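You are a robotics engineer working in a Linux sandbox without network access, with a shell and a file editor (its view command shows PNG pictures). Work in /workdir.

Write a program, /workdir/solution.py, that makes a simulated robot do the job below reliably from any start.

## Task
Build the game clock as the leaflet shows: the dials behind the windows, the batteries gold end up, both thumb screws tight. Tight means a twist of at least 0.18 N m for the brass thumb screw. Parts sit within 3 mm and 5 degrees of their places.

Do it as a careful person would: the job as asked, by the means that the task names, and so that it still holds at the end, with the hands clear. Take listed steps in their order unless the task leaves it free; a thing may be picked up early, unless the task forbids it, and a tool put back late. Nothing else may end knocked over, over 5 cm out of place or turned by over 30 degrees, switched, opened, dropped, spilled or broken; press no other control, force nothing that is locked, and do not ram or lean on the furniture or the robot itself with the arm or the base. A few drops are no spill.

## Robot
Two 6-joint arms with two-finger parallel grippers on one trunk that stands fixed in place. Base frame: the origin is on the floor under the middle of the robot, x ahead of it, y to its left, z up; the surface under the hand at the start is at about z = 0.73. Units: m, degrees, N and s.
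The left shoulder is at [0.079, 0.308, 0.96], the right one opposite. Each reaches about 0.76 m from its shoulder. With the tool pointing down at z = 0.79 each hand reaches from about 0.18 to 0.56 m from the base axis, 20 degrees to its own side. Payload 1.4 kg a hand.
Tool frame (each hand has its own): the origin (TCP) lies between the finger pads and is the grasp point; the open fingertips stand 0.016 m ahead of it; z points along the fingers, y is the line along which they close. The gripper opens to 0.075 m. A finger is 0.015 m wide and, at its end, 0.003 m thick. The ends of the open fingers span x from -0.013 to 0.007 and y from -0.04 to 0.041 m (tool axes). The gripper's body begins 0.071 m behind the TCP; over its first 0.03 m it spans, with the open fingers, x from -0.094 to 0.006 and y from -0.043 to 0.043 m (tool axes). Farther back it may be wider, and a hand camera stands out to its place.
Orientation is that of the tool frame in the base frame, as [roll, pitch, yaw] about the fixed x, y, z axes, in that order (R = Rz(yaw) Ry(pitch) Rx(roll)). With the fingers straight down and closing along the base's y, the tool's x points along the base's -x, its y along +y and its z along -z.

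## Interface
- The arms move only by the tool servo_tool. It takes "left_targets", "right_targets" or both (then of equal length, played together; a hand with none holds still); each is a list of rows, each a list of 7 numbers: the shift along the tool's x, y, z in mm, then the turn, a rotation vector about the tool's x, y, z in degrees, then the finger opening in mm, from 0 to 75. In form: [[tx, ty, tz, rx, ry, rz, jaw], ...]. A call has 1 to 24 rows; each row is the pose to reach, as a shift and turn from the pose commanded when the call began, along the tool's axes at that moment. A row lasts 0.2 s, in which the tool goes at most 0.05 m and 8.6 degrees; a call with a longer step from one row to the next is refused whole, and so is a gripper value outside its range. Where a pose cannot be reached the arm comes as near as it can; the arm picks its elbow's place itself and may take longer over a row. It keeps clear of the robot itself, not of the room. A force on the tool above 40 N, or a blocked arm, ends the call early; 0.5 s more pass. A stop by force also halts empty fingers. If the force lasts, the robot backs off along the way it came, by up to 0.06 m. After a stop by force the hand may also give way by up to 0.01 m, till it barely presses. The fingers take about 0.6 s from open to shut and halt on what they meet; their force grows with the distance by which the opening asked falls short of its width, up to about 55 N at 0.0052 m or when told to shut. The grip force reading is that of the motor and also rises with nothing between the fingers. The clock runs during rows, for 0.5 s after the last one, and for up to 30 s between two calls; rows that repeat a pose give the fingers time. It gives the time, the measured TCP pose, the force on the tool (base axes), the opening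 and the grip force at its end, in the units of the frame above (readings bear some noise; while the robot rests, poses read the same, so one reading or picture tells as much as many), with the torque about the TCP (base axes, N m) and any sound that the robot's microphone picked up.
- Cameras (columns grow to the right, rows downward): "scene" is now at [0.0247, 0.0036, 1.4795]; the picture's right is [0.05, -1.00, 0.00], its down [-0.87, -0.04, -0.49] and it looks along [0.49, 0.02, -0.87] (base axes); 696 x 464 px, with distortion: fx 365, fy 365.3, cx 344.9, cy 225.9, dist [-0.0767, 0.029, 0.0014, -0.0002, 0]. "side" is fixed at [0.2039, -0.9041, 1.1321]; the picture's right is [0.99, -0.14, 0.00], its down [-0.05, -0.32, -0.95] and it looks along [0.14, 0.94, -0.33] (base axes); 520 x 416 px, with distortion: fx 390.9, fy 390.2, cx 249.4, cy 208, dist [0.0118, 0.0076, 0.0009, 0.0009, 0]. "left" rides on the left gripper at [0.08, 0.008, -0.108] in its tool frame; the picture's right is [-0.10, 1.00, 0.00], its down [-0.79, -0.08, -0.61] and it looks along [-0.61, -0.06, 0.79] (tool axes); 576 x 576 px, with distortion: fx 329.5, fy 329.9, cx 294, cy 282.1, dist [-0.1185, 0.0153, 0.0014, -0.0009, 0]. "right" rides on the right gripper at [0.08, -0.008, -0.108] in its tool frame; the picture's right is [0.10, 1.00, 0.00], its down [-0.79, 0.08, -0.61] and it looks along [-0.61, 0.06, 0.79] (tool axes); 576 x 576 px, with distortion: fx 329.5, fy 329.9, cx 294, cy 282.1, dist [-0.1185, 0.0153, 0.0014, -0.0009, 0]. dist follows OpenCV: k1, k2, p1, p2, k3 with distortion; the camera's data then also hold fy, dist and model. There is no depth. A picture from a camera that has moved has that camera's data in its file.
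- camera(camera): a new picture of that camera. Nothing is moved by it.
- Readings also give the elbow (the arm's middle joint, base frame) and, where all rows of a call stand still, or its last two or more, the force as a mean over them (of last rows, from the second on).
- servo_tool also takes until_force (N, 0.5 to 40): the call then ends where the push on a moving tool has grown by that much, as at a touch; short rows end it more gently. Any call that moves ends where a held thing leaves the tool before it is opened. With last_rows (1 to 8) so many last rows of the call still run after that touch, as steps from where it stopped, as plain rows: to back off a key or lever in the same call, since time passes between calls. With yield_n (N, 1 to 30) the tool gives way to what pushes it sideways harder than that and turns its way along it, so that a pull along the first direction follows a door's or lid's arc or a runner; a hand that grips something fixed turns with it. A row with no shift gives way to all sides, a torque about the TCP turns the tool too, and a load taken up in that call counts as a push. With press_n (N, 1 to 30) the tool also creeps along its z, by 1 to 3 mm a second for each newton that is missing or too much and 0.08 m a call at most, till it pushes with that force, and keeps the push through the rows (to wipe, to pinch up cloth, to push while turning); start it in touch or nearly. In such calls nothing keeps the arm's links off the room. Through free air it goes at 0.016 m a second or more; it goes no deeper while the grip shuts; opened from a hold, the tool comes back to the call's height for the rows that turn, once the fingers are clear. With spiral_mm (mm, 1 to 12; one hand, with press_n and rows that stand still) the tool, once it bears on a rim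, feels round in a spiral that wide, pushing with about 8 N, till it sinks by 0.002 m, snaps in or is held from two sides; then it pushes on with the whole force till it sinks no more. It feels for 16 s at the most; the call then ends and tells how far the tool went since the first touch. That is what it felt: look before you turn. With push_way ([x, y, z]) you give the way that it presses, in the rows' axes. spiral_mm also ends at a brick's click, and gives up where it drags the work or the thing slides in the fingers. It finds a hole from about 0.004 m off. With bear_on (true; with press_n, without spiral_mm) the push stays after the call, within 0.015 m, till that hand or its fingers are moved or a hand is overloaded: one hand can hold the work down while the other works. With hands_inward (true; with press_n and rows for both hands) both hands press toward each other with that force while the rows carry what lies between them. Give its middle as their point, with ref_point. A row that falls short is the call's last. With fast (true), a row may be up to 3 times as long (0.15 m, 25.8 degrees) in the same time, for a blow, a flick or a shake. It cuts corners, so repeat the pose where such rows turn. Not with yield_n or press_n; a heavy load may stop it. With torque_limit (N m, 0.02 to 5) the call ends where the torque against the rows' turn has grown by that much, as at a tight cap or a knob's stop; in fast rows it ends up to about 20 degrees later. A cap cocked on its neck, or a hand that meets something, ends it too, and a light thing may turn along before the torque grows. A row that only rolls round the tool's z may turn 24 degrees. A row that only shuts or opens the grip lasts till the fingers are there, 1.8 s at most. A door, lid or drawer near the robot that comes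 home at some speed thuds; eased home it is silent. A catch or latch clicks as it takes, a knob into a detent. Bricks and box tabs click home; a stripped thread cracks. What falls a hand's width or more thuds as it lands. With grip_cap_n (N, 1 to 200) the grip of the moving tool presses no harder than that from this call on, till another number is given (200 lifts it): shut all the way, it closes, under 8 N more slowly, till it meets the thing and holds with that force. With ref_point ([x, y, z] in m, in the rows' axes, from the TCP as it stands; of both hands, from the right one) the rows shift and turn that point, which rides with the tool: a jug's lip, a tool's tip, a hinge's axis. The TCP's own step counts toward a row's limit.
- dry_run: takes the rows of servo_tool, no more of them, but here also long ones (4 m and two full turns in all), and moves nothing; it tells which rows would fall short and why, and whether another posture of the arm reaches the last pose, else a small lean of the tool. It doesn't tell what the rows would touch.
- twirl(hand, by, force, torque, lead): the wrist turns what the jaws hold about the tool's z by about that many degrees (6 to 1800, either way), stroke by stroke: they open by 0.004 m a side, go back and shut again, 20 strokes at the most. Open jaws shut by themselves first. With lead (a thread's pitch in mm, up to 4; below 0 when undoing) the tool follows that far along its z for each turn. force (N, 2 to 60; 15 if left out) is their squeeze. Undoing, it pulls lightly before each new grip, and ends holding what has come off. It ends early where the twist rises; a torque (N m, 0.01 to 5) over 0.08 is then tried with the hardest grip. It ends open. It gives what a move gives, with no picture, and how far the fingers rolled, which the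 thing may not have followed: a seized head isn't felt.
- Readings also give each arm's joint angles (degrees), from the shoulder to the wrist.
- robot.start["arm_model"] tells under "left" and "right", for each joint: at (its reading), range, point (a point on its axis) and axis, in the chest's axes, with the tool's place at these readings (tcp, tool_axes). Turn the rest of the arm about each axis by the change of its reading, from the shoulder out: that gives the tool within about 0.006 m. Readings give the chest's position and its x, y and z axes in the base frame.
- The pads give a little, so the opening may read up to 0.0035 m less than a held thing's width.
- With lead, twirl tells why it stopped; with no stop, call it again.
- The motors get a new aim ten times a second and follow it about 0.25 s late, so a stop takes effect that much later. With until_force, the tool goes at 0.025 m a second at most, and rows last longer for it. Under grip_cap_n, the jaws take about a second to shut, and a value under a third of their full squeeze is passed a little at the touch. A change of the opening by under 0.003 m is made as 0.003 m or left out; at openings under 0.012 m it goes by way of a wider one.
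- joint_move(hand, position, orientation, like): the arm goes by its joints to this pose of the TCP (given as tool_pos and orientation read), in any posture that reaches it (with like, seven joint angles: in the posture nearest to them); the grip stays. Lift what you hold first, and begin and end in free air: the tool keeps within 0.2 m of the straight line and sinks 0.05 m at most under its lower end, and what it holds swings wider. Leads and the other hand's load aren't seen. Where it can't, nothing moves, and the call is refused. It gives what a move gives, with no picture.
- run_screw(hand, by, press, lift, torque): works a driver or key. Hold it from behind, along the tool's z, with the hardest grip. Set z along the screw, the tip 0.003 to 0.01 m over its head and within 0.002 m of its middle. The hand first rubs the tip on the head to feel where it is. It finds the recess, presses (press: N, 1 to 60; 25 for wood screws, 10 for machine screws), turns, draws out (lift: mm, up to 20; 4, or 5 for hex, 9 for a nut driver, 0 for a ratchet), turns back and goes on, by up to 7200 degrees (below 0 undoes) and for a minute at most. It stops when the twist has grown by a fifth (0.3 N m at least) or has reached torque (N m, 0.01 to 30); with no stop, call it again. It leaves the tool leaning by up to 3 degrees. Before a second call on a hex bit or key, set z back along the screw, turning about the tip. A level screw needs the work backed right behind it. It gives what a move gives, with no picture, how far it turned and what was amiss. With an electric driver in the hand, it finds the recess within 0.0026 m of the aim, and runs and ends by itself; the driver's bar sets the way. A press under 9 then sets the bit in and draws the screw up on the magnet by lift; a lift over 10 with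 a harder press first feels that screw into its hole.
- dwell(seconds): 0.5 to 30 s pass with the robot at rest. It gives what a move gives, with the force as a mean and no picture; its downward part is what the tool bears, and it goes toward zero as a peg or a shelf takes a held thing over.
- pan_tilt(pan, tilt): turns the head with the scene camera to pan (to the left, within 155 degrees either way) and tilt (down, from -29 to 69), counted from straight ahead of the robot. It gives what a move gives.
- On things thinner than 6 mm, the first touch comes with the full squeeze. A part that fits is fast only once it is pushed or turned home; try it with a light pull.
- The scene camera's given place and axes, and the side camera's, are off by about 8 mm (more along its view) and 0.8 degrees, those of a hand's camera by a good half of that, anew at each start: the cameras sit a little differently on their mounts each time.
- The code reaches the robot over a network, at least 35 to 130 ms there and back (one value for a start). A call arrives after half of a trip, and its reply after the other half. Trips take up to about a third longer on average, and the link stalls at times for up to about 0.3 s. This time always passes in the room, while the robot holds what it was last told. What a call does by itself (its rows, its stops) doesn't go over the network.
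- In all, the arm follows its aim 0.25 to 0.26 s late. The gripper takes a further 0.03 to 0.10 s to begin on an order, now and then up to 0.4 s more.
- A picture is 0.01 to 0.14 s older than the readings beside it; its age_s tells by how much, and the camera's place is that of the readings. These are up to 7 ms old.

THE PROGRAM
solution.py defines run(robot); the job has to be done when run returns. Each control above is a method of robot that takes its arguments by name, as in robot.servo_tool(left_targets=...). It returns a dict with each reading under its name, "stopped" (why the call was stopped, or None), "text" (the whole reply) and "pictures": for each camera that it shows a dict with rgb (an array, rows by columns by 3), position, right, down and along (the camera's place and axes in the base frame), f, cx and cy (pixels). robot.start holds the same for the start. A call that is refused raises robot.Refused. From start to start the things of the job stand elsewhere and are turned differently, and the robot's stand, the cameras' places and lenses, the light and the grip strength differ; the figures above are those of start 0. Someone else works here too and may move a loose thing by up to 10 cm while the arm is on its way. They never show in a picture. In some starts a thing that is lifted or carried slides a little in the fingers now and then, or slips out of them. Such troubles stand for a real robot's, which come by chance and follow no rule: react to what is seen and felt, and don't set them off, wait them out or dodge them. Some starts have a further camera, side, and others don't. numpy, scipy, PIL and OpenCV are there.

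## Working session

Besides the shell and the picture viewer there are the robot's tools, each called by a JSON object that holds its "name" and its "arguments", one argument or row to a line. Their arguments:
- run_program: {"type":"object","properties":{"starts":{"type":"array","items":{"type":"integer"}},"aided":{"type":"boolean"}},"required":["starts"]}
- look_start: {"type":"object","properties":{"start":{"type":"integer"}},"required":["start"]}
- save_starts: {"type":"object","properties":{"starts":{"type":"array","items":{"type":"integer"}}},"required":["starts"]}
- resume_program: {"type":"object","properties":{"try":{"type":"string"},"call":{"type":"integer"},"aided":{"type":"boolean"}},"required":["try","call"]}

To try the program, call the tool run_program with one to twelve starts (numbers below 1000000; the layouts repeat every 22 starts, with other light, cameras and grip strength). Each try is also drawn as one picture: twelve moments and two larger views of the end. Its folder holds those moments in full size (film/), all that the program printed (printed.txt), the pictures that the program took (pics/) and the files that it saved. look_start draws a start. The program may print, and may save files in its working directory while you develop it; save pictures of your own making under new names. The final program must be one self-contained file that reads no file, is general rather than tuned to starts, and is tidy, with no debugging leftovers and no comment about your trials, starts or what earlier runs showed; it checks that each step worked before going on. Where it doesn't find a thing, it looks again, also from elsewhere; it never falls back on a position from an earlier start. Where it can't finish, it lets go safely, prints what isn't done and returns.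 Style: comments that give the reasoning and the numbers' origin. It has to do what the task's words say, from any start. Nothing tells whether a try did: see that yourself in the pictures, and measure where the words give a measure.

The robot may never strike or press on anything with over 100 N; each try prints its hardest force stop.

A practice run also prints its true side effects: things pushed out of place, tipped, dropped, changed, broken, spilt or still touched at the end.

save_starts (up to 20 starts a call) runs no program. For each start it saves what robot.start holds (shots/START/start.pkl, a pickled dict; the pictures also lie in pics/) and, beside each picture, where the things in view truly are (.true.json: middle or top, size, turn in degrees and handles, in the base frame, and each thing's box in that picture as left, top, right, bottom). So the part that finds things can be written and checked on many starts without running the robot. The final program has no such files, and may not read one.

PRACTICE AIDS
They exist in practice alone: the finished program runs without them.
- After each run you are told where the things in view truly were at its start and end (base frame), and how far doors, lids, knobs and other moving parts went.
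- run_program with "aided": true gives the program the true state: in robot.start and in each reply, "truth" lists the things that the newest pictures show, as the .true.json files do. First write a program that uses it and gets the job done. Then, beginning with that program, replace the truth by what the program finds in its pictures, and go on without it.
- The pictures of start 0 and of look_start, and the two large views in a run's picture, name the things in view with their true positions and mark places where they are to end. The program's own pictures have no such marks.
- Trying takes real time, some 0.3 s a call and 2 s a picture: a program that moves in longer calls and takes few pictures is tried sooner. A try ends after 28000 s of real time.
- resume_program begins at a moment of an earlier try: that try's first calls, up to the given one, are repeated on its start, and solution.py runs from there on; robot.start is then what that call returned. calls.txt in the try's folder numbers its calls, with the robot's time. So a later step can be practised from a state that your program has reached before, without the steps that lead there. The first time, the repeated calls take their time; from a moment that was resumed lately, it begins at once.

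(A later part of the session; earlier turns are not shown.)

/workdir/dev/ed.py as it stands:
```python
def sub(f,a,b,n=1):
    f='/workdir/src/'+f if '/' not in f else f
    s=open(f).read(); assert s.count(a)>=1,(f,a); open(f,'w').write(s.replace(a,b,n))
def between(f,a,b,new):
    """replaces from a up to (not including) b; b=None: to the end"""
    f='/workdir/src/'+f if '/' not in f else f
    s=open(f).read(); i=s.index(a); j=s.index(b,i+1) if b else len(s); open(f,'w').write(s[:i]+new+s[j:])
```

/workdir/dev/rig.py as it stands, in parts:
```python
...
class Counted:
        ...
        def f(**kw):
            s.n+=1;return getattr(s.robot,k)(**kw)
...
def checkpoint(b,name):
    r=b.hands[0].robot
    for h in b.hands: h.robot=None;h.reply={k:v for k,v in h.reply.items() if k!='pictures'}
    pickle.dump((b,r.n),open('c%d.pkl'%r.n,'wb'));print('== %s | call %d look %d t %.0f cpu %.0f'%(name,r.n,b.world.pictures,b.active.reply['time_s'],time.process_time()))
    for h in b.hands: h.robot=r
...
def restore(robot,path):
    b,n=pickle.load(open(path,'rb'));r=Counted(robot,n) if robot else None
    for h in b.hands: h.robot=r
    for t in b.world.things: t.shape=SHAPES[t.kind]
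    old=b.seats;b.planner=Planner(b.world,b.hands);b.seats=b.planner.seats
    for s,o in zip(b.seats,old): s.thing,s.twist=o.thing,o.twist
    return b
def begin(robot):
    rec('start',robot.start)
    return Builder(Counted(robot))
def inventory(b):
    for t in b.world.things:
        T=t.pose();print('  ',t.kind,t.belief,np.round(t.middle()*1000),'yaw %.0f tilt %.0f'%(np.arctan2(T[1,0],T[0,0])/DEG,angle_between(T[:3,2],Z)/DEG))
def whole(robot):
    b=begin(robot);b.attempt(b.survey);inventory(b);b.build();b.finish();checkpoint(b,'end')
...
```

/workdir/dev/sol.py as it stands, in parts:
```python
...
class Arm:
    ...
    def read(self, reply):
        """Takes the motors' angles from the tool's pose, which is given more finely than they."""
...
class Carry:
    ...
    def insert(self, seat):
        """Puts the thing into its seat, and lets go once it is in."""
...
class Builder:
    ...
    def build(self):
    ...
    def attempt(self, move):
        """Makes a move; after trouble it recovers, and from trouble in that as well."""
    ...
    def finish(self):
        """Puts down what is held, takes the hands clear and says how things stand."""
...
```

{"name": "run_program", "arguments": {
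  "starts": [0,1,4,10]
}}

```text
start 0: the program ran to its end; ended at 635 s after 255 calls; force stops 0; side effects: none; picture: runs/029_start0/film.png
truly, at the start (base frame, m): wooden clock case middle [0.52, -0.025, 0.782], turned -93.0 degrees; clear dial pane middle [0.498, 0.262, 0.778], turned -110.0 degrees; clock movement middle [0.393, 0.336, 0.768], turned -1.0 degrees; blue battery middle [0.491, 0.139, 0.755], turned 164.0 degrees; black clock plunger middle [0.336, 0.451, 0.75], turned -176.0 degrees; clock movement middle [0.55, -0.243, 0.768], turned 63.0 degrees; blue battery middle [0.243, -0.35, 0.755], turned -173.0 degrees; white clock plunger middle [0.35, -0.141, 0.75], turned 53.0 degrees; orange rocker bar middle [0.277, 0.116, 0.734], turned 38.0 degrees; wooden clock top middle [0.661, -0.282, 0.745], turned -98.0 degrees; brass thumb screw middle [0.382, 0.117, 0.739], turned -160.0 degrees; brass thumb screw middle [0.427, -0.243, 0.739], turned -70.0 degrees; small parts holder middle [0.31, -0.33, 0.741], turned -90.0 degrees; small parts holder middle [0.31, 0.27, 0.741], turned -90.0 degrees; rocker rest middle [0.345, -0.03, 0.736], turned -90.0 degrees; pane holder middle [0.498, 0.261, 0.74], turned -110.0 degrees
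truly, at the end (base frame, m): wooden clock case middle [0.344, 0.084, 0.782], turned -149.0 degrees; clear dial pane middle [0.329, 0.108, 0.785], turned 31.0 degrees; clock movement middle [0.375, 0.115, 0.784], turned -149.0 degrees; blue battery middle [0.491, 0.139, 0.755], turned 164.0 degrees; black clock plunger middle [0.336, 0.451, 0.75], turned -176.0 degrees; clock movement middle [0.302, 0.07, 0.784], turned -149.0 degrees; blue battery middle [0.243, -0.35, 0.755], turned -173.0 degrees; white clock plunger middle [0.35, -0.141, 0.75], turned 53.0 degrees; orange rocker bar middle [0.277, 0.116, 0.734], turned 38.0 degrees; wooden clock top middle [0.661, -0.282, 0.745], turned -98.0 degrees; brass thumb screw middle [0.522, 0.424, 0.739], turned -50.0 degrees; brass thumb screw middle [0.427, -0.243, 0.739], turned -70.0 degrees; small parts holder middle [0.31, -0.33, 0.741], turned -90.0 degrees; small parts holder middle [0.31, 0.27, 0.741], turned -90.0 degrees; pane holder middle [0.498, 0.262, 0.74], turned -110.0 degrees
1 True False [-0.0, 0.2, 0.1, -0.0, -0.0, 0.0]
  look 2 True False [-0.0, 0.2, 0.1, -0.0, -0.0, 0.0]
  miss [-0.3, -0.1, -0.6, 0.0, -0.0, 0.0]
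  width 13.0 of 13.8, 55 N
  hold True False case False [0.2, -1.3, 0.1, -1.0, -0.1, 0.0]
  hold False False case True [0.1, 0.4, -0.0, 0.1, -0.1, -0.0]
  hold True False case True [0.2, -0.3, -0.3, -0.1, -0.1, 0.2]
  peck 0 mouth 58.0 drop 0.0 [0.3, -2.0, 52.0, -0.4, 0.0, -0.0]
  peck 1 mouth 58.0 drop 0.0 [0.1, -1.3, 35.8, -0.3, -0.2, 0.0]
  peck 2 mouth 58.0 drop 0.0 [0.4, -1.9, 20.0, -0.3, -0.1, -0.0]
  peck 3 mouth 58.0 drop 0.0 [-0.4, -1.0, 5.1, -0.2, 0.0, 0.0]
  peck 4 mouth 58.0 drop 0.0 [0.1, -1.9, -0.9, -0.2, 0.0, 0.2]
  seated False True 4 [-0.0, 0.0, 0.0, -0.0, -0.0, -0.0]
== the rocker (part 4) | call 192 look 59 t 410 cpu 60
site None
Trouble: there is no way to bring the rocker to its place.
== the rocker (part 4) | call 199 look 61 t 435 cpu 68
site None
Trouble: there is no way to bring the rocker to its place.
== the rocker (part 4) | call 204 look 63 t 453 cpu 76
site None
Trouble: there is no way to bring the rocker to its place.
== the rocker (part 4) | call 209 look 65 t 472 cpu 85
site None
Trouble: there is no way to bring the rocker to its place.
== the rocker (part 4) | call 214 look 67 t 490 cpu 94
site None
Trouble: there is no way to bring the rocker to its place.
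== the rocker (part 4) | call 219 look 69 t 508 cpu 102
site None
Trouble: there is no way to bring the rocker to its place.
== the rocker (part 4) | call 224 look 71 t 525 cpu 109
site None
Trouble: there is no way to bring the rocker to its place.
== the rocker (part 4) | call 229 look 73 t 541 cpu 116
site None
Trouble: there is no way to bring the rocker to its place.
== the rocker (part 4) | call 234 look 75 t 560 cpu 125
site None
Trouble: there is no way to bring the rocker to its place.
== the rocker (part 4) | call 239 look 77 t 578 cpu 133
site None
Trouble: there is no way to bring the rocker to its place.
== the rocker (part 4) | call 244 look 79 t 595 cpu 141
site None
Trouble: there is no way to bring the rocker to its place.
== the rocker (part 4) | call 249 look 81 t 614 cpu 149
site None
Trouble: there is no way to bring the rocker to its place.
Giving up on the rocker (part 4).
Not done: the rocker is not in; the battery is not in; the battery is not in; the top is not in; the black plunger is not in; the white plunger is not in; the screw is not in; the screw is not in
== end | call 255 look 83 t 427 cpu 157

start 1: the program ran to its end; ended at 604 s after 248 calls; force stops 0; side effects: none; picture: runs/029_start1/film.png
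truly, at the start (base frame, m): wooden clock case middle [0.631, -0.053, 0.782], turned -97.0 degrees; clear dial pane middle [0.535, 0.236, 0.778], turned -95.0 degrees; clock movement middle [0.46, 0.304, 0.768], turned -105.0 degrees; blue battery middle [0.471, 0.049, 0.755], turned -71.0 degrees; black clock plunger middle [0.447, 0.503, 0.75], turned 54.0 degrees; clock movement middle [0.439, -0.462, 0.768], turned 77.0 degrees; blue battery middle [0.348, -0.138, 0.755], turned -77.0 degrees; white clock plunger middle [0.491, -0.012, 0.75], turned -121.0 degrees; orange rocker bar middle [0.54, -0.303, 0.734], turned -114.0 degrees; wooden clock top middle [0.669, -0.347, 0.745], turned -92.0 degrees; brass thumb screw middle [0.326, 0.119, 0.739], turned 149.0 degrees; brass thumb screw middle [0.4, -0.156, 0.739], turned -175.0 degrees; small parts holder middle [0.36, 0.27, 0.741], turned -90.0 degrees; small parts holder middle [0.36, -0.33, 0.741], turned -90.0 degrees; rocker rest middle [0.395, -0.03, 0.736], turned -90.0 degrees; pane holder middle [0.536, 0.236, 0.74], turned -95.0 degrees
truly, at the end (base frame, m): wooden clock case middle [0.631, -0.053, 0.782], turned -97.0 degrees; clear dial pane middle [0.535, 0.236, 0.778], turned -95.0 degrees; clock movement middle [0.46, 0.304, 0.768], turned -105.0 degrees; blue battery middle [0.471, 0.049, 0.755], turned -71.0 degrees; black clock plunger middle [0.447, 0.503, 0.75], turned 54.0 degrees; clock movement middle [0.439, -0.462, 0.768], turned 77.0 degrees; blue battery middle [0.348, -0.138, 0.755], turned -77.0 degrees; white clock plunger middle [0.491, -0.012, 0.75], turned -121.0 degrees; orange rocker bar middle [0.54, -0.303, 0.734], turned -114.0 degrees; wooden clock top middle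 [0.669, -0.347, 0.745], turned -92.0 degrees; brass thumb screw middle [0.522, -0.116, 0.739], turned -37.0 degrees; brass thumb screw middle [0.4, -0.156, 0.739], turned -175.0 degrees; small parts holder middle [0.36, 0.27, 0.741], turned -90.0 degrees; small parts holder middle [0.36, -0.33, 0.741], turned -90.0 degrees
pane right cost 12.9 0 tilt 60/60 skew 0 t 355.6
  look 0 True True [0.0, -0.1, -0.1, 0.0, 0.0, 0.0]
  look 1 False False [0.0, -0.1, -0.1, 0.0, 0.0, 0.0]
  look 2 False False [0.0, -0.1, -0.1, 0.0, 0.0, 0.0]
Trouble: the pane can't be made out from above it.
== the pane (part 1) | call 163 look 52 t 393 cpu 58
pane right cost 13.5 0 tilt 70/70 skew 22 t 389.0
  look 0 False True [-0.0, -0.0, -0.0, -0.0, -0.0, 0.0]
  look 1 False True [-0.0, 0.0, -0.0, -0.0, -0.0, 0.0]
  look 2 False False [0.0, -0.0, 0.0, -0.0, 0.0, 0.0]
Trouble: the pane can't be made out from above it.
== the pane (part 1) | call 177 look 56 t 428 cpu 60
pane right cost 15.9 0 tilt 60/60 skew 0 t 424.2
  look 0 False True [0.0, -0.0, -0.0, 0.0, 0.0, 0.0]
  look 1 False False [0.0, -0.0, -0.0, 0.0, 0.0, 0.0]
  look 2 False False [0.0, -0.0, -0.0, 0.0, 0.0, 0.0]
Trouble: the pane can't be made out from above it.
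== the pane (part 1) | call 191 look 60 t 462 cpu 63
pane right cost 16.5 0 tilt 70/70 skew 22 t 458.0
  look 0 False True [0.0, -0.1, -0.1, -0.0, -0.0, 0.0]
  look 1 False False [0.0, -0.1, -0.1, -0.0, -0.0, 0.0]
  look 2 False False [0.0, -0.1, -0.1, 0.0, -0.0, 0.0]
Trouble: the pane can't be made out from above it.
== the pane (part 1) | call 205 look 64 t 498 cpu 66
pane right cost 18.9 1 tilt 60/60 skew 0 t 493.7
  look 0 True True [-0.0, 0.0, -0.1, 0.0, 0.0, -0.0]
  look 1 False False [-0.0, 0.0, -0.0, 0.0, 0.0, -0.0]
  look 2 False False [-0.0, 0.0, -0.0, 0.0, 0.0, -0.0]
Trouble: the pane can't be made out from above it.
== the pane (part 1) | call 219 look 68 t 531 cpu 68
pane right cost 19.5 0 tilt 70/70 skew 22 t 527.2
  look 0 False True [-0.0, 0.0, -0.0, -0.0, -0.0, 0.0]
  look 1 False False [-0.0, 0.0, -0.0, -0.0, -0.0, 0.0]
  look 2 False False [0.0, -0.0, -0.0, -0.0, 0.0, 0.0]
Trouble: the pane can't be made out from above it.
== the pane (part 1) | call 233 look 72 t 566 cpu 70
pane right cost 21.9 0 tilt 60/60 skew 0 t 562.3
  look 0 False True [-0.0, -0.0, -0.0, 0.0, 0.0, 0.0]
  look 1 False False [-0.0, -0.0, 0.0, 0.0, 0.0, 0.0]
  look 2 False False [-0.0, -0.0, -0.0, 0.0, 0.0, 0.0]
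Trouble: the pane can't be made out from above it.
Giving up on the pane (part 1).
Not done: the pane is not in; the movement is not in; the movement is not in; the rocker is not in; the battery is not in; the battery is not in; the top is not in; the black plunger is not in; the white plunger is not in; the screw is not in; the screw is not in
== end | call 248 look 76 t 596 cpu 73

start 4: the program ran to its end; ended at 1018 s after 443 calls; force stops 0; side effects: none; picture: runs/029_start4/film.png
truly, at the start (base frame, m): wooden clock case middle [0.49, 0.108, 0.782], turned -91.0 degrees; clear dial pane middle [0.512, 0.359, 0.778], turned -95.0 degrees; clock movement middle [0.32, 0.229, 0.768], turned -27.0 degrees; blue battery middle [0.249, 0.305, 0.755], turned -123.0 degrees; black clock plunger middle [0.581, 0.224, 0.75], turned -90.0 degrees; clock movement middle [0.589, -0.026, 0.768], turned -131.0 degrees; blue battery middle [0.56, 0.104, 0.755], turned -31.0 degrees; white clock plunger middle [0.401, -0.19, 0.75], turned 169.0 degrees; orange rocker bar middle [0.277, 0.084, 0.734], turned 117.0 degrees; wooden clock top middle [0.509, -0.229, 0.745], turned -90.0 degrees; brass thumb screw middle [0.405, 0.265, 0.739], turned 79.0 degrees; brass thumb screw middle [0.605, -0.164, 0.739], turned -30.0 degrees; rocker rest middle [0.345, 0.07, 0.736], turned -90.0 degrees; small parts holder middle [0.31, -0.23, 0.741], turned -90.0 degrees; small parts holder middle [0.31, 0.37, 0.741], turned -90.0 degrees; pane holder middle [0.513, 0.359, 0.74], turned -95.0 degrees
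truly, at the end (base frame, m): wooden clock case middle [0.345, -0.073, 0.782], turned -164.0 degrees; clear dial pane middle [0.338, -0.046, 0.785], turned -164.0 degrees; clock movement middle [0.384, -0.05, 0.784], turned -164.0 degrees; blue battery middle [0.309, -0.104, 0.801], turned 98.0 degrees; black clock plunger middle [0.581, 0.224, 0.75], turned -90.0 degrees; clock movement middle [0.3, -0.074, 0.784], turned -164.0 degrees; blue battery middle [0.392, -0.08, 0.801], turned -116.0 degrees; white clock plunger middle [0.401, -0.19, 0.75], turned 168.0 degrees; orange rocker bar middle [0.345, -0.074, 0.826], turned 16.0 degrees; wooden clock top middle [0.382, -0.244, 0.756], turned -157.0 degrees; brass thumb screw middle [0.405, 0.265, 0.739], turned 79.0 degrees; brass thumb screw middle [0.605, -0.164, 0.739], turned -30.0 degrees; small parts holder middle [0.31, 0.37, 0.741], turned -90.0 degrees; small parts holder middle [0.31, -0.23, 0.741], turned -90.0 degrees
0, -0.0, -0.0, 0.0, -0.0, 0.0]
  hold True False case False [0.0, 0.0, 0.0, 0.0, 0.0, -0.0]
Trouble: the case is not where it was.
== the top (part 7) | call 268 look 81 t 570 cpu 72
top right cost 0.5 0 tilt 17/0 skew 0 t 563.8
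  hold True False case False [-0.2, 0.0, -5.6, -0.0, 0.5, -0.0]
  hold True False case False [-0.0, -0.0, -0.0, -0.0, -0.0, -0.0]
Trouble: the case is not where it was.
== the top (part 7) | call 280 look 84 t 600 cpu 74
top right cost 0.5 0 tilt 18/0 skew 0 t 593.2
  hold True False case False [-0.0, -0.0, -0.0, -0.0, 0.0, 0.0]
  hold True False case False [0.0, 0.0, 0.0, -0.0, -0.0, -0.0]
Trouble: the case is not where it was.
== the top (part 7) | call 291 look 87 t 628 cpu 76
top right cost 0.5 0 tilt 18/0 skew 0 t 621.0
  hold True False case False [-0.0, 0.0, -0.0, -0.0, -0.0, 0.0]
  hold True False case False [0.0, 0.0, 0.0, 0.0, 0.0, -0.0]
Trouble: the case is not where it was.
== the top (part 7) | call 302 look 90 t 656 cpu 77
top right cost 0.5 0 tilt 18/0 skew 0 t 649.0
  hold True False case False [-0.0, 0.0, -0.0, 0.0, 0.0, -0.0]
  hold True False case False [-0.0, -0.0, -0.0, -0.0, -0.0, 0.0]
Trouble: the case is not where it was.
== the top (part 7) | call 313 look 93 t 684 cpu 79
top right cost 0.5 0 tilt 18/0 skew 0 t 677.0
  hold True False case False [0.0, -0.0, -0.0, 0.0, 0.0, 0.0]
  hold True False case False [-0.0, 0.0, 0.0, -0.0, -0.0, 0.0]
Trouble: the case is not where it was.
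== the top (part 7) | call 324 look 96 t 711 cpu 81
top right cost 0.5 0 tilt 18/0 skew 0 t 704.6
  hold True False case False [0.0, -0.0, -0.0, 0.0, -0.0, -0.0]
  hold True False case False [-0.0, 0.0, 0.0, -0.0, -0.0, -0.0]
Trouble: the case is not where it was.
== the top (part 7) | call 335 look 99 t 739 cpu 83
top right cost 0.5 0 tilt 18/0 skew 0 t 732.3
  hold True False case False [-0.1, -0.0, -0.1, -0.0, 0.0, -0.0]
  hold True False case False [0.1, -0.0, 0.1, -0.0, -0.0, -0.0]
Trouble: the case is not where it was.
Trouble: the right arm was stopped: stopped in row 8 (right hand): the held thing left the tool; the commanded pose is now the measured one.
The top was dropped.
== the top (part 7) | call 345 look 101 t 760 cpu 84
Trouble: not found: top.
== the top (part 7) | call 392 look 119 t 884 cpu 97
Trouble: not found: top.
Giving up on the top (part 7).
Not done: the top is not in; the black plunger is not in; the white plunger is not in; the screw is not in; the screw is not in
== end | call 443 look 137 t 998 cpu 111

start 10: the program ran to its end; ended at 838 s after 373 calls; force stops 0; side effects: none; picture: runs/029_start10/film.png
truly, at the start (base frame, m): wooden clock case middle [0.553, -0.079, 0.782], turned -101.0 degrees; clear dial pane middle [0.552, 0.215, 0.778], turned -86.0 degrees; clock movement middle [0.46, 0.247, 0.768], turned -37.0 degrees; blue battery middle [0.449, 0.32, 0.755], turned 82.0 degrees; black clock plunger middle [0.257, -0.156, 0.75], turned -70.0 degrees; clock movement middle [0.624, -0.325, 0.768], turned 0.0 degrees; blue battery middle [0.339, -0.185, 0.755], turned 167.0 degrees; white clock plunger middle [0.316, -0.268, 0.75], turned 30.0 degrees; orange rocker bar middle [0.455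, 0.084, 0.734], turned 71.0 degrees; wooden clock top middle [0.496, -0.326, 0.745], turned -93.0 degrees; brass thumb screw middle [0.427, -0.025, 0.739], turned 18.0 degrees; brass thumb screw middle [0.417, -0.331, 0.739], turned 4.0 degrees; rocker rest middle [0.345, -0.08, 0.736], turned -90.0 degrees; small parts holder middle [0.31, 0.22, 0.741], turned -90.0 degrees; small parts holder middle [0.31, -0.38, 0.741], turned -90.0 degrees; pane holder middle [0.553, 0.215, 0.74], turned -86.0 degrees
truly, at the end (base frame, m): wooden clock case middle [0.363, 0.092, 0.782], turned 46.0 degrees; clear dial pane middle [0.382, 0.072, 0.785], turned 46.0 degrees; clock movement middle [0.339, 0.054, 0.784], turned 46.0 degrees; blue battery middle [0.319, 0.075, 0.801], turned -47.0 degrees; black clock plunger middle [0.257, -0.156, 0.75], turned -70.0 degrees; clock movement middle [0.399, 0.117, 0.784], turned 46.0 degrees; blue battery middle [0.378, 0.137, 0.801], turned -141.0 degrees; white clock plunger middle [0.316, -0.268, 0.75], turned 30.0 degrees; orange rocker bar middle [0.363, 0.093, 0.826], turned 48.0 degrees; wooden clock top middle [0.554, -0.446, 0.745], turned -149.0 degrees; brass thumb screw middle [0.427, -0.025, 0.739], turned 18.0 degrees; brass thumb screw middle [0.417, -0.331, 0.739], turned 4.0 degrees; small parts holder middle [0.31, -0.38, 0.741], turned -90.0 degrees; small parts holder middle [0.31, 0.22, 0.741], turned -90.0 degrees
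art 7) | call 272 look 82 t 585 cpu 78
top right cost 0.1 0 tilt 19/10 skew 0 t 580.1
  hold True False case False [-0.2, -0.0, 0.0, -0.0, -0.0, 0.0]
  hold True False case False [-0.1, 0.0, 0.1, -0.0, -0.0, 0.0]
Trouble: the case is not where it was.
== the top (part 7) | call 284 look 85 t 614 cpu 80
top right cost 0.1 0 tilt 19/10 skew 0 t 609.0
  hold True False case False [0.0, -0.0, -0.0, -0.0, 0.0, 0.0]
  hold True False case False [-0.1, 0.0, 0.0, 0.0, -0.0, 0.0]
Trouble: the case is not where it was.
== the top (part 7) | call 296 look 88 t 643 cpu 82
top right cost 0.1 0 tilt 19/10 skew 0 t 638.0
  hold True False case False [0.1, 0.0, -0.0, -0.0, 0.0, 0.0]
  hold True False case False [-0.1, 0.0, 0.1, -0.0, -0.0, 0.0]
Trouble: the case is not where it was.
== the top (part 7) | call 308 look 91 t 672 cpu 83
top right cost 0.1 0 tilt 19/10 skew 0 t 666.7
  hold True False case False [0.1, -0.0, -0.1, -0.0, -0.0, 0.0]
  hold True False case False [-0.1, 0.0, 0.0, 0.0, 0.0, 0.0]
Trouble: the case is not where it was.
== the top (part 7) | call 319 look 94 t 700 cpu 85
top right cost 0.1 0 tilt 20/10 skew 0 t 694.8
  hold True False case False [0.2, -0.0, -0.1, -0.0, -0.0, 0.0]
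  hold True False case False [-0.1, 0.0, 0.0, 0.0, -0.0, 0.0]
Trouble: the case is not where it was.
== the top (part 7) | call 331 look 97 t 729 cpu 87
top right cost 0.1 0 tilt 20/10 skew 0 t 723.9
  hold True False case False [0.0, 0.0, -0.0, -0.0, 0.0, 0.0]
  hold True False case False [0.1, -0.0, -0.0, -0.0, 0.0, -0.0]
Trouble: the case is not where it was.
== the top (part 7) | call 342 look 100 t 757 cpu 89
top right cost 0.1 0 tilt 19/10 skew 0 t 752.1
  hold True False case False [0.1, -0.0, -0.1, -0.0, -0.0, -0.0]
  hold True False case False [-0.2, 0.0, 0.1, 0.0, -0.0, 0.0]
Trouble: the case is not where it was.
== the top (part 7) | call 353 look 103 t 786 cpu 92
top right cost 0.1 0 tilt 19/10 skew 0 t 780.5
  hold True False case False [0.2, -0.0, -0.1, -0.0, 0.0, -0.0]
  hold True False case False [-0.0, -0.0, 0.0, -0.0, 0.0, 0.0]
Trouble: the case is not where it was.
Giving up on the top (part 7).
top right cost 4.0 None tilt 19/10 skew 0 t 809.1
  hold True False case False [-0.1, -0.0, -0.0, 0.0, -0.0, 0.0]
  down [-0.6, 0.0, -0.2, 0.1, -0.1, 0.1]
  put True [0.9, -0.0, 0.0, -0.0, 0.1, -0.1]
Not done: the top is not in; the black plunger is not in; the white plunger is not in; the screw is not in; the screw is not in
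== end | call 373 look 108 t 820 cpu 95
```

```bash
cd /workdir; python - <<'E'
import sys; sys.path.insert(0,'dev')
from ed import *
between('/workdir/dev/rig.py','def whole(robot):',None,'''def quiet(f):
    def g(*a):
        out=sys.stdout;sys.stdout=open('log.txt','w',buffering=1)
        try: f(*a)
        except Exception: traceback.print_exc(file=sys.stdout);print('CRASH')
        sys.stdout=out;L=open('log.txt').read().splitlines();T={}
        for l in L:
            if l.startswith(('Trouble','Giving','The ','CRASH')): T[l[:90]]=T.get(l[:90],0)+1
        print(' | '.join('%dx %s'%(n,l.replace('Trouble: ','')) for l,n in T.items())[:600])
    return g
@quiet
def whole(robot):
    b=begin(robot);b.attempt(b.survey);inventory(b);b.build();b.finish();checkpoint(b,'end')
@quiet
def onward(robot,path):
    b=restore(robot,path);b.build();b.finish();checkpoint(b,'end')
''')
E
grep -vE "^  (look|hold|miss|peck)" runs/029_start0/printed.txt | head -48 | cut -c1-150; grep -vE "^  (look|hold|miss|peck)" runs/029_start1/printed.txt | head -40 | cut -c1-150
```

```text
   case 4 [513. -29. 783.] yaw -94 tilt 0
   holder 4 [306. 268. 741.] yaw -91 tilt 0
   pane holder 4 [494. 258. 740.] yaw 70 tilt 0
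   pane 4 [494. 258. 778.] yaw 70 tilt 1
   movement 4 [390. 333. 768.] yaw -1 tilt 0
   battery 4 [486. 136. 755.] yaw 2 tilt 0
   screw 4 [377. 115. 739.] yaw 130 tilt 66
   black plunger 4 [334. 446. 750.] yaw 13 tilt 0
   holder 4 [ 300. -332.  741.] yaw -91 tilt 0
   rocker rest 4 [338. -33. 736.] yaw -91 tilt 0
   screw 4 [ 417. -249.  738.] yaw -147 tilt 65
   white plunger 4 [ 343. -141.  750.] yaw -24 tilt 0
   top 4 [ 652. -288.  744.] yaw -99 tilt 0
   movement 4 [ 541. -248.  768.] yaw 63 tilt 0
   battery 2 [ 232. -353.  755.] yaw -32 tilt 0
   rocker 4 [272. 114. 734.] yaw -143 tilt 0
   black plunger 1 [ 465. -111.  739.] yaw 86 tilt 74
== finding the case | call 56 look 22 t 144 cpu 28
facing 50.5
site (array([0.34, 0.08]), -150, ['screw'])
== placing the case | call 56 look 22 t 144 cpu 38
screw left cost 4.4 None tilt 4/4 skew 0 t 143.7
  width 22.2 of 23.6, 56 N
  down [0.1, 0.8, -0.4, -0.1, 0.1, -0.1]
  put True [-0.1, 0.5, 0.1, 0.8, 0.0, 0.4]
== placing the case | call 76 look 28 t 195 cpu 42
case left cost 0.0 0 tilt 50/50 skew 0 t 194.8
  width 11.9 of 12.0, 55 N
  down [1.1, -1.2, -1.0, 0.0, -0.1, -0.1]
  put True [0.2, -2.0, 0.1, -0.1, 0.0, 0.1]
== the pane (part 1) | call 99 look 34 t 236 cpu 46
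pane left cost 0.8 0 tilt 1/0 skew 0 t 236.1
  width 2.0 of 3.0, 54 N
  seated True True 4 [0.2, 0.1, 0.3, 0.1, 0.1, -0.0]
== the movement (part 2) | call 123 look 41 t 284 cpu 53
movement left cost 0.1 0 tilt 10/10 skew 0 t 284.2
  width 13.2 of 13.8, 54 N
  seated True True 4 [0.2, -0.1, -0.7, 0.4, 0.2, -0.3]
== the movement (part 3) | call 150 look 48 t 334 cpu 56
movement right cost 0.1 0 tilt 10/10 skew 0 t 128.7
Trouble: the hand does not get down to the movement.
== the movement (part 3) | call 167 look 52 t 364 cpu 58
movement right cost 1.0 0 tilt 30/30 skew 0 t 363.8
  width 13.0 of 13.8, 55 N
  seated False True 4 [-0.0, 0.0, 0.0, -0.0, -0.0, -0.0]
== the rocker (part 4) | call 192 look 59 t 410 cpu 60
site None
Trouble: there is no way to bring the rocker to its place.
   case 4 [629. -59. 783.] yaw -98 tilt 0
   holder 4 [362. 267. 741.] yaw -91 tilt 0
   pane holder 4 [537. 232. 740.] yaw -95 tilt 0
   pane 4 [536. 231. 778.] yaw -95 tilt 2
   battery 4 [470.  45. 756.] yaw 7 tilt 0
   white plunger 4 [488. -18. 750.] yaw -3 tilt 0
   black plunger 4 [453. 521. 750.] yaw -12 tilt 180
   top 4 [ 664. -353.  744.] yaw 88 tilt 0
   holder 4 [ 355. -333.  741.] yaw -91 tilt 0
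   rocker rest 4 [393. -33. 736.] yaw 89 tilt 0
   movement 4 [ 432. -467.  768.] yaw 76 tilt 0
   battery 4 [ 346. -141.  755.] yaw 3 tilt 0
   screw 4 [ 396. -159.  739.] yaw 74 tilt 67
   movement 4 [462. 300. 768.] yaw -105 tilt 0
   screw 4 [326. 117. 738.] yaw 37 tilt 68
   rocker 4 [ 535. -308.  734.] yaw 65 tilt 0
== finding the case | call 46 look 18 t 118 cpu 27
facing 18.7
site (array([0.32, 0.04]), -90, ['screw'])
== placing the case | call 46 look 18 t 118 cpu 37
screw right cost 4.4 None tilt 8/6 skew 0 t 118.1
  width 22.1 of 23.6, 54 N
  down [-0.5, -0.1, -0.8, 0.3, 0.0, 0.0]
  put True [-0.2, -1.1, -0.2, -1.8, 0.0, 0.8]
== placing the case | call 65 look 24 t 166 cpu 41
case right cost 4.7 None tilt 50/50 skew 0 t 165.8
Trouble: the hand does not get down to the case.
== the pane (part 1) | call 82 look 28 t 196 cpu 43
pane right cost 3.9 0 tilt 60/60 skew 0 t 196.1
Trouble: the pane can't be made out from above it.
== the pane (part 1) | call 94 look 32 t 223 cpu 46
pane right cost 6.9 0 tilt 60/60 skew 0 t 218.8
Trouble: the pane can't be made out from above it.
== the pane (part 1) | call 107 look 36 t 255 cpu 48
pane right cost 7.5 0 tilt 70/70 skew 22 t 251.1
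Trouble: the pane can't be made out from above it.
== the pane (part 1) | call 121 look 40 t 291 cpu 51
pane right cost 9.9 0 tilt 60/60 skew 0 t 286.4
Trouble: the pane can't be made out from above it.
== the pane (part 1) | call 135 look 44 t 325 cpu 53
```

```bash
cd /workdir; sed -n '/^== finding/,/call 291/p' runs/029_start4/printed.txt | cut -c1-150 | head -150
```

```text
== finding the case | call 47 look 18 t 124 cpu 25
facing 11.7
site (array([ 0.34, -0.08]), -165, [])
== placing the case | call 47 look 18 t 124 cpu 34
case left cost 0.0 0 tilt 20/20 skew 0 t 103.5
  look 0 True False [-0.0, 0.1, -0.0, -0.0, 0.0, 0.0]
  look 1 True False [-0.2, 0.1, -0.0, 0.0, 0.1, 0.0]
  look 2 True False [-0.2, 0.7, 0.1, 0.0, 0.1, 0.0]
  miss [0.1, -0.6, -0.8, -0.0, 0.1, 0.0]
  width 12.0 of 12.0, 55 N
  hold True False case True [-0.1, -0.4, 0.0, 0.1, 0.1, -0.1]
  hold True False case True [0.0, -0.1, -0.1, -0.1, -0.0, -0.0]
  down [0.8, 1.5, -1.7, 0.0, 0.0, 0.1]
  put True [-1.3, -1.7, 0.1, 0.2, -0.0, 0.0]
== the pane (part 1) | call 67 look 24 t 174 cpu 37
pane left cost 0.8 0 tilt 10/10 skew 0 t 173.6
  look 0 True False [1.3, -1.4, 0.1, -0.1, 0.0, -0.2]
  look 1 True False [1.2, -1.5, 0.1, -0.2, 0.0, -0.2]
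  look 2 True False [1.3, -1.8, 0.1, -0.2, 0.0, -0.2]
  miss [0.5, 0.4, -0.2, -0.1, 0.1, 0.2]
  width 2.1 of 3.0, 55 N
  hold True False case False [0.2, -0.4, 0.0, -0.2, 0.1, -0.2]
  hold True False case True [0.1, 0.2, 0.3, 0.2, -0.1, 0.1]
  hold True False case True [0.4, 0.1, -0.3, 0.0, -0.2, 0.0]
  peck 0 mouth 92.0 drop 20.5 [-0.4, -0.7, 83.1, -0.3, -0.0, -0.3]
  peck 1 mouth 92.0 drop 20.5 [-0.4, 0.3, 66.8, -0.1, 0.0, -0.3]
  peck 2 mouth 92.0 drop 20.5 [0.3, 0.2, 50.3, -0.1, 0.0, -0.2]
  peck 3 mouth 92.0 drop 20.5 [-0.5, -0.6, 34.5, -0.1, 0.0, -0.1]
  peck 4 mouth 92.0 drop 20.5 [0.5, 0.4, 19.6, -0.0, 0.1, -0.2]
  seated True False 4 [-0.1, 0.0, 0.2, 0.2, -0.4, 0.0]
== the movement (part 2) | call 89 look 31 t 219 cpu 44
movement left cost 0.6 0 tilt 10/10 skew 0 t 218.6
  look 0 False False [-0.0, 0.0, -0.0, -0.0, 0.0, 0.0]
  look 1 True False [-0.0, 0.0, 0.0, -0.0, -0.0, 0.1]
  look 2 True False [-0.0, 0.0, 0.1, -0.1, -0.0, 0.1]
  miss [-0.1, 0.0, 0.1, 0.0, 0.2, -0.0]
  width 9.0 of 9.8, 54 N
  hold True False case False [-0.5, 0.1, -0.2, 0.1, 0.2, 0.2]
  hold True False case True [-0.1, 0.0, -0.1, 0.0, 0.2, -0.0]
  hold False False case True [0.0, -0.0, -0.0, -0.0, -0.0, 0.0]
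  peck 0 mouth 58.0 drop 0.0 [-0.6, 0.9, 56.4, 0.2, -0.0, -0.2]
  peck 1 mouth 58.0 drop 0.0 [-0.6, 2.2, 56.9, 0.4, 0.4, 0.0]
  hold False False case True [0.0, -0.0, 0.0, -0.0, -0.0, 0.0]
  peck 2 mouth 58.0 drop 0.0 [-0.2, -0.7, 49.4, 0.1, 0.0, -0.2]
  peck 3 mouth 58.0 drop 0.0 [0.8, -0.1, 33.9, 0.1, -0.1, -0.2]
  peck 4 mouth 58.0 drop 0.0 [0.6, -0.8, 18.2, 0.2, 0.0, -0.1]
  peck 5 mouth 58.0 drop 0.0 [0.8, -0.4, 4.1, 0.0, 0.0, -0.0]
  peck 6 mouth 58.0 drop 0.0 [-0.0, -0.6, -0.2, 0.0, 0.0, -0.0]
  seated True False 4 [0.1, -0.3, -0.2, 0.5, -0.1, 0.2]
== the movement (part 3) | call 118 look 39 t 274 cpu 48
movement left cost 1.3 0 tilt 40/40 skew 0 t 273.6
  look 0 True False [-0.0, -0.0, 0.1, 0.0, -0.0, 0.0]
  look 1 True False [-0.1, -0.0, 0.2, 0.0, -0.0, 0.1]
  look 2 True False [-0.2, -0.1, 0.3, -0.0, -0.0, 0.1]
  miss [-1.6, 0.7, -1.0, -0.2, -0.3, 0.1]
  miss [-2.3, 0.0, -1.7, 0.0, -0.3, 0.1]
  miss [-1.2, -0.5, -1.6, -0.2, 0.1, 0.0]
  width 12.8 of 13.8, 55 N
  hold True False case False [0.2, 0.5, -0.8, -0.3, 0.1, 0.3]
  hold True False case True [-0.1, -0.2, 0.0, -0.0, 0.0, -0.1]
  hold True False case True [-0.0, 0.2, 0.3, 0.5, -0.0, -0.0]
  peck 0 mouth 58.0 drop 0.0 [0.4, 0.0, 49.0, -0.0, -0.0, 0.0]
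  peck 1 mouth 58.0 drop 0.0 [-0.2, -0.4, 33.3, -0.0, 0.0, 0.2]
  peck 2 mouth 58.0 drop 0.0 [0.5, -0.2, 16.8, -0.1, 0.1, -0.1]
  peck 3 mouth 58.0 drop 0.0 [-1.0, -0.7, -0.7, -0.1, -0.1, 0.1]
  seated False True 4 [-0.0, 0.0, 0.0, 0.0, 0.0, 0.0]
== the rocker (part 4) | call 146 look 46 t 323 cpu 52
rocker right cost 0.6 0 tilt 0/0 skew 0 t 138.3
  look 0 True False [-0.1, 0.2, -0.0, 0.0, 0.0, 0.0]
  look 1 True False [-0.1, 0.2, -0.0, 0.0, 0.0, 0.0]
  look 2 True False [-0.2, 0.2, -0.0, 0.0, -0.0, 0.0]
  miss [2.3, 3.2, 0.5, -0.6, 0.3, 0.2]
  miss [0.7, 1.7, -0.6, -0.3, 0.0, -0.2]
  width 10.9 of 12.2, 55 N
  hold True False case False [-0.3, -0.2, -0.0, 0.1, -0.0, 0.0]
  hold True False case True [-0.3, 0.1, -0.6, -0.0, 0.2, -0.0]
  hold True False case True [-0.2, 0.0, -0.3, -0.1, 0.2, -0.1]
  peck 0 mouth 10.0 drop 0.0 [-0.4, 0.2, 4.3, -0.2, 0.2, -0.0]
  peck 1 mouth 10.0 drop 0.0 [-0.4, 0.3, 3.9, -0.1, 0.2, -0.1]
  peck 2 mouth 10.0 drop 0.0 [-0.1, 0.2, -0.5, -0.1, 0.2, -0.1]
  seated True False 4 [0.1, 0.3, -0.2, -0.1, 0.3, -0.0]
== the battery (part 5) | call 173 look 53 t 371 cpu 56
battery left cost 0.6 6 tilt 20/20 skew 0 t 330.1
  look 0 True False [-0.0, 0.0, 0.0, 0.1, -0.1, -0.1]
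  look 1 True False [0.0, 0.0, 0.0, 0.2, -0.1, -0.1]
  look 2 True False [0.0, 0.0, 0.0, 0.2, -0.1, -0.1]
  miss [-0.2, 1.3, 0.2, 0.0, 0.1, 0.0]
  width 12.6 of 13.6, 55 N
  hold True False case False [0.6, 0.1, 0.5, 0.1, -0.5, -0.0]
  hold True False case True [-0.5, -0.0, 0.2, -0.1, 0.3, 0.0]
  hold False False case True [0.0, 0.0, 0.0, -0.0, 0.0, 0.0]
  peck 0 mouth 28.0 drop 10.5 [-1.0, 2.1, 27.9, 0.4, 0.2, 0.0]
  peck 1 mouth 28.0 drop 10.5 [1.0, -1.5, 27.8, -0.0, -0.0, 0.0]
  hold False True case True [-0.0, -0.0, 0.0, -0.0, 0.0, -0.0]
  peck 2 mouth 28.0 drop 10.5 [-0.2, 0.0, 21.1, -0.0, 0.1, 0.0]
  peck 3 mouth 28.0 drop 10.5 [-0.4, -0.3, 8.2, -0.1, 0.1, 0.0]
  seated True True 4 [-0.0, 0.1, 0.8, -0.2, -0.0, 0.0]
== the battery (part 6) | call 198 look 61 t 419 cpu 60
battery left cost 0.6 6 tilt 20/20 skew 0 t 418.9
  look 0 True False [-0.0, 0.1, -0.1, 0.0, -0.1, -0.0]
  look 1 True False [0.0, 0.2, -0.1, 0.1, -0.1, -0.0]
  look 2 True False [0.0, 0.2, -0.1, 0.1, -0.2, -0.0]
  miss [-0.4, 2.2, 0.5, -0.5, 0.2, -0.1]
  miss [1.3, 1.0, -0.2, -0.0, -0.1, 0.1]
  width 12.6 of 13.6, 54 N
  hold True False case False [1.0, -0.9, -0.3, -1.1, -0.4, -0.0]
  hold True False case True [-0.0, 0.1, 0.0, 0.1, -0.1, 0.0]
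  hold False False case True [-0.0, -0.0, 0.0, -0.0, 0.0, 0.0]
  peck 0 mouth 28.0 drop 10.5 [-1.4, -0.3, 20.0, -0.0, 0.1, 0.0]
  peck 1 mouth 28.0 drop 10.5 [0.2, 0.2, 9.9, -0.1, -0.1, 0.0]
  seated True True 4 [-0.1, 0.0, 0.4, -0.1, -0.2, 0.0]
== the top (part 7) | call 222 look 68 t 464 cpu 64
top right cost 0.0 0 tilt 0/0 skew 0 t 377.2
  look 0 True False [0.0, 0.2, -0.0, -0.0, 0.0, 0.0]
  look 1 True False [0.0, 0.3, -0.1, -0.0, 0.0, 0.0]
  look 2 True False [-0.0, 0.4, -0.1, -0.0, 0.0, 0.0]
  miss [0.7, 0.7, 1.4, 0.1, 0.0, 0.0]
  width 13.7 of 13.0, 56 N
  hold True False case False [-0.1, -0.0, -0.3, -0.0, -0.1, 0.2]
  hold True False case False [0.1, 0.0, -0.0, 0.0, -0.0, -0.0]
  hold True False case False [-0.0, 0.0, -0.1, -0.0, -0.1, -0.0]
Trouble: the case is not where it was.
== the top (part 7) | call 245 look 75 t 512 cpu 67
top right cost 0.0 0 tilt 17/0 skew 0 t 505.5
  hold True False case False [0.3, 0.0, -4.4, 0.0, 0.6, -0.1]
  hold True False case False [-0.0, 0.0, -0.1, 0.0, -0.0, -0.0]
Trouble: the case is not where it was.
== the top (part 7) | call 256 look 78 t 541 cpu 69
top right cost 0.5 0 tilt 18/0 skew 0 t 534.0
  hold True False case False [-0.0, -0.0, -0.0, 0.0, -0.0, 0.0]
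  hold True False case False [0.0, 0.0, 0.0, 0.0, 0.0, -0.0]
Trouble: the case is not where it was.
== the top (part 7) | call 268 look 81 t 570 cpu 72
top right cost 0.5 0 tilt 17/0 skew 0 t 563.8
  hold True False case False [-0.2, 0.0, -5.6, -0.0, 0.5, -0.0]
  hold True False case False [-0.0, -0.0, -0.0, -0.0, -0.0, -0.0]
Trouble: the case is not where it was.
== the top (part 7) | call 280 look 84 t 600 cpu 74
top right cost 0.5 0 tilt 18/0 skew 0 t 593.2
  hold True False case False [-0.0, -0.0, -0.0, -0.0, 0.0, 0.0]
  hold True False case False [0.0, 0.0, 0.0, -0.0, -0.0, -0.0]
Trouble: the case is not where it was.
== the top (part 7) | call 291 look 87 t 628 cpu 76
```

```bash
cd /workdir/dev; python vw.py 029_start4 72 73 | grep -E "look|case|top"| cut -c1-150; cp ../v/a.png ../v/b.png;  python vw.py 029_start1 27 29 30 31 | grep -E "look|case|pane"| cut -c1-150; python - <<'E'
import cv2,numpy as np
a,b=cv2.imread('/workdir/v/a.png'),cv2.imread('/workdir/v/b.png');a[480:,576:]=b;cv2.imwrite('/workdir/v/a.png',a)
E
sed -n '/^case right/,/Trouble/p' ../runs/029_start1/printed.txt;  sed -n '/call 150/,/Trouble/p' ../runs/029_start0/printed.txt
```

```text
137 looks
look 72
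     top old sc 0.86 sup 0.86 ag 0.92 sp 0.00 sh 0.71 [ 0.09  0.01  0.05  0.    0.   -0.02]
     top old sc 0.85 sup 0.85 ag 0.93 sp 0.00 sh 0.71 [ 0.11  0.   -0.02  0.   -0.09 -0.01]
look 73
     top old sc 0.84 sup 0.84 ag 0.91 sp 0.00 sh 0.71 [ 0.01  0.01 -0.05 -0.   -0.09 -0.01]
     top old sc 0.84 sup 0.84 ag 0.91 sp 0.00 sh 0.71 [ 0.01  0.01 -0.05 -0.   -0.09 -0.01]
108 looks
look 27
     case old sc 0.77 sup 0.77 ag 0.97 sp 0.01 sh 0.25 [ 0.17  0.84  0.18  0.06 -0.01  0.11]
     pane holder old sc 0.93 sup 0.93 ag 1.00 sp 0.00 sh 0.82 [ 0.04  0.25  0.95 -0.13  0.03 -0.07]
     pane old sc 0.96 sup 0.96 ag 1.00 sp 0.00 sh 0.63 [ 0.68 -0.35 -0.09 -0.27 -0.5   0.12]
     case old sc 0.78 sup 0.78 ag 0.97 sp 0.02 sh 0.25 [ 0.1   0.65 -0.22 -0.03  0.01  0.02]
     pane old sc 0.96 sup 0.96 ag 1.00 sp 0.00 sh 0.63 [ 0.72 -0.35 -0.09 -0.27 -0.52  0.11]
look 29
     case old sc 0.83 sup 0.83 ag 0.92 sp 0.01 sh 0.83 [ 0.84 -0.09  0.46 -0.03 -0.1   0.04]
     pane holder old sc 0.45 sup 1.00 ag 0.00 sp 0.00 sh 0.00 [-0.28 -0.22  0.19 -0.04  0.02  0.03]
     pane old sc 0.96 sup 0.96 ag 1.00 sp 0.00 sh 0.62 [0.   0.03 0.06 0.02 0.02 0.02]
     pane holder old sc 0.45 sup 1.00 ag 0.00 sp 0.00 sh 0.00 [-0.12 -0.13  0.09 -0.03  0.01  0.03]
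     pane old sc 0.96 sup 0.96 ag 1.00 sp 0.00 sh 0.62 [0.   0.03 0.06 0.02 0.03 0.02]
look 30
     case old sc 0.82 sup 0.82 ag 0.94 sp 0.01 sh 0.83 [ 0.86  0.06  0.22  0.04 -0.08 -0.12]
     pane holder old sc 1.00 sup 1.00 ag 1.00 sp 0.00 sh 0.01 [-0.21 -0.22  0.25 -0.05 -0.    0.02]
     pane old sc 1.00 sup 1.00 ag 1.00 sp 0.00 sh 0.42 [-0.03  0.09  0.2  -0.01 -0.3  -0.24]
     pane holder old sc 1.00 sup 1.00 ag 1.00 sp 0.00 sh 0.01 [-0.16 -0.17  0.12 -0.03  0.01  0.04]
     pane old sc 1.00 sup 1.00 ag 1.00 sp 0.00 sh 0.43 [-0.01  0.04  0.21 -0.03 -0.31 -0.26]
look 31
     case old sc 0.62 sup 0.62 ag 0.77 sp 0.00 sh 0.74 [ 0.17  2.68 -1.62  0.36 -0.05 -0.15]
     pane holder old sc 1.00 sup 1.00 ag 0.98 sp 0.00 sh 0.88 [ 2.56  1.41 -1.16  0.2  -0.25  0.04]
     pane old sc 1.00 sup 1.00 ag 1.00 sp 0.00 sh 0.56 [-0.27  0.05 -1.03 -0.09  0.36  0.01]
     case old sc 0.63 sup 0.63 ag 0.77 sp 0.00 sh 0.74 [-0.05  0.14 -0.3  -0.01 -0.08 -0.06]
     pane old sc 1.00 sup 1.00 ag 1.00 sp 0.00 sh 0.55 [-0.27 -0.02 -1.08 -0.08  0.3   0.02]
case right cost 4.7 None tilt 50/50 skew 0 t 165.8
  look 0 False True [0.0, 0.0, 0.0, 0.0, 0.0, 0.0]
  look 1 True False [0.0, 0.0, -0.0, 0.0, 0.0, 0.0]
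  look 2 False False [0.0, 0.0, -0.0, 0.0, 0.0, 0.0]
  miss [-2.3, 0.5, -0.3, 0.0, -0.4, 0.2]
  miss [-4.8, 2.8, -1.5, -0.6, -0.5, 0.4]
  miss [-3.1, 1.3, -1.1, -0.0, -0.3, 0.1]
Trouble: the hand does not get down to the case.
== the movement (part 3) | call 150 look 48 t 334 cpu 56
movement right cost 0.1 0 tilt 10/10 skew 0 t 128.7
  look 0 True False [-0.1, 0.3, 0.1, -0.0, -0.0, 0.0]
  look 1 True False [-0.1, 0.3, 0.2, -0.0, -0.0, 0.0]
  look 2 True False [-0.1, 0.4, 0.3, -0.0, 0.0, 0.1]
  miss [-2.0, -0.1, -3.9, -0.2, -0.2, 0.1]
  miss [-1.6, -0.2, -2.9, 0.0, -0.3, 0.1]
  miss [-1.8, 1.6, -4.4, -0.3, -0.4, -0.1]
Trouble: the hand does not get down to the movement.
```

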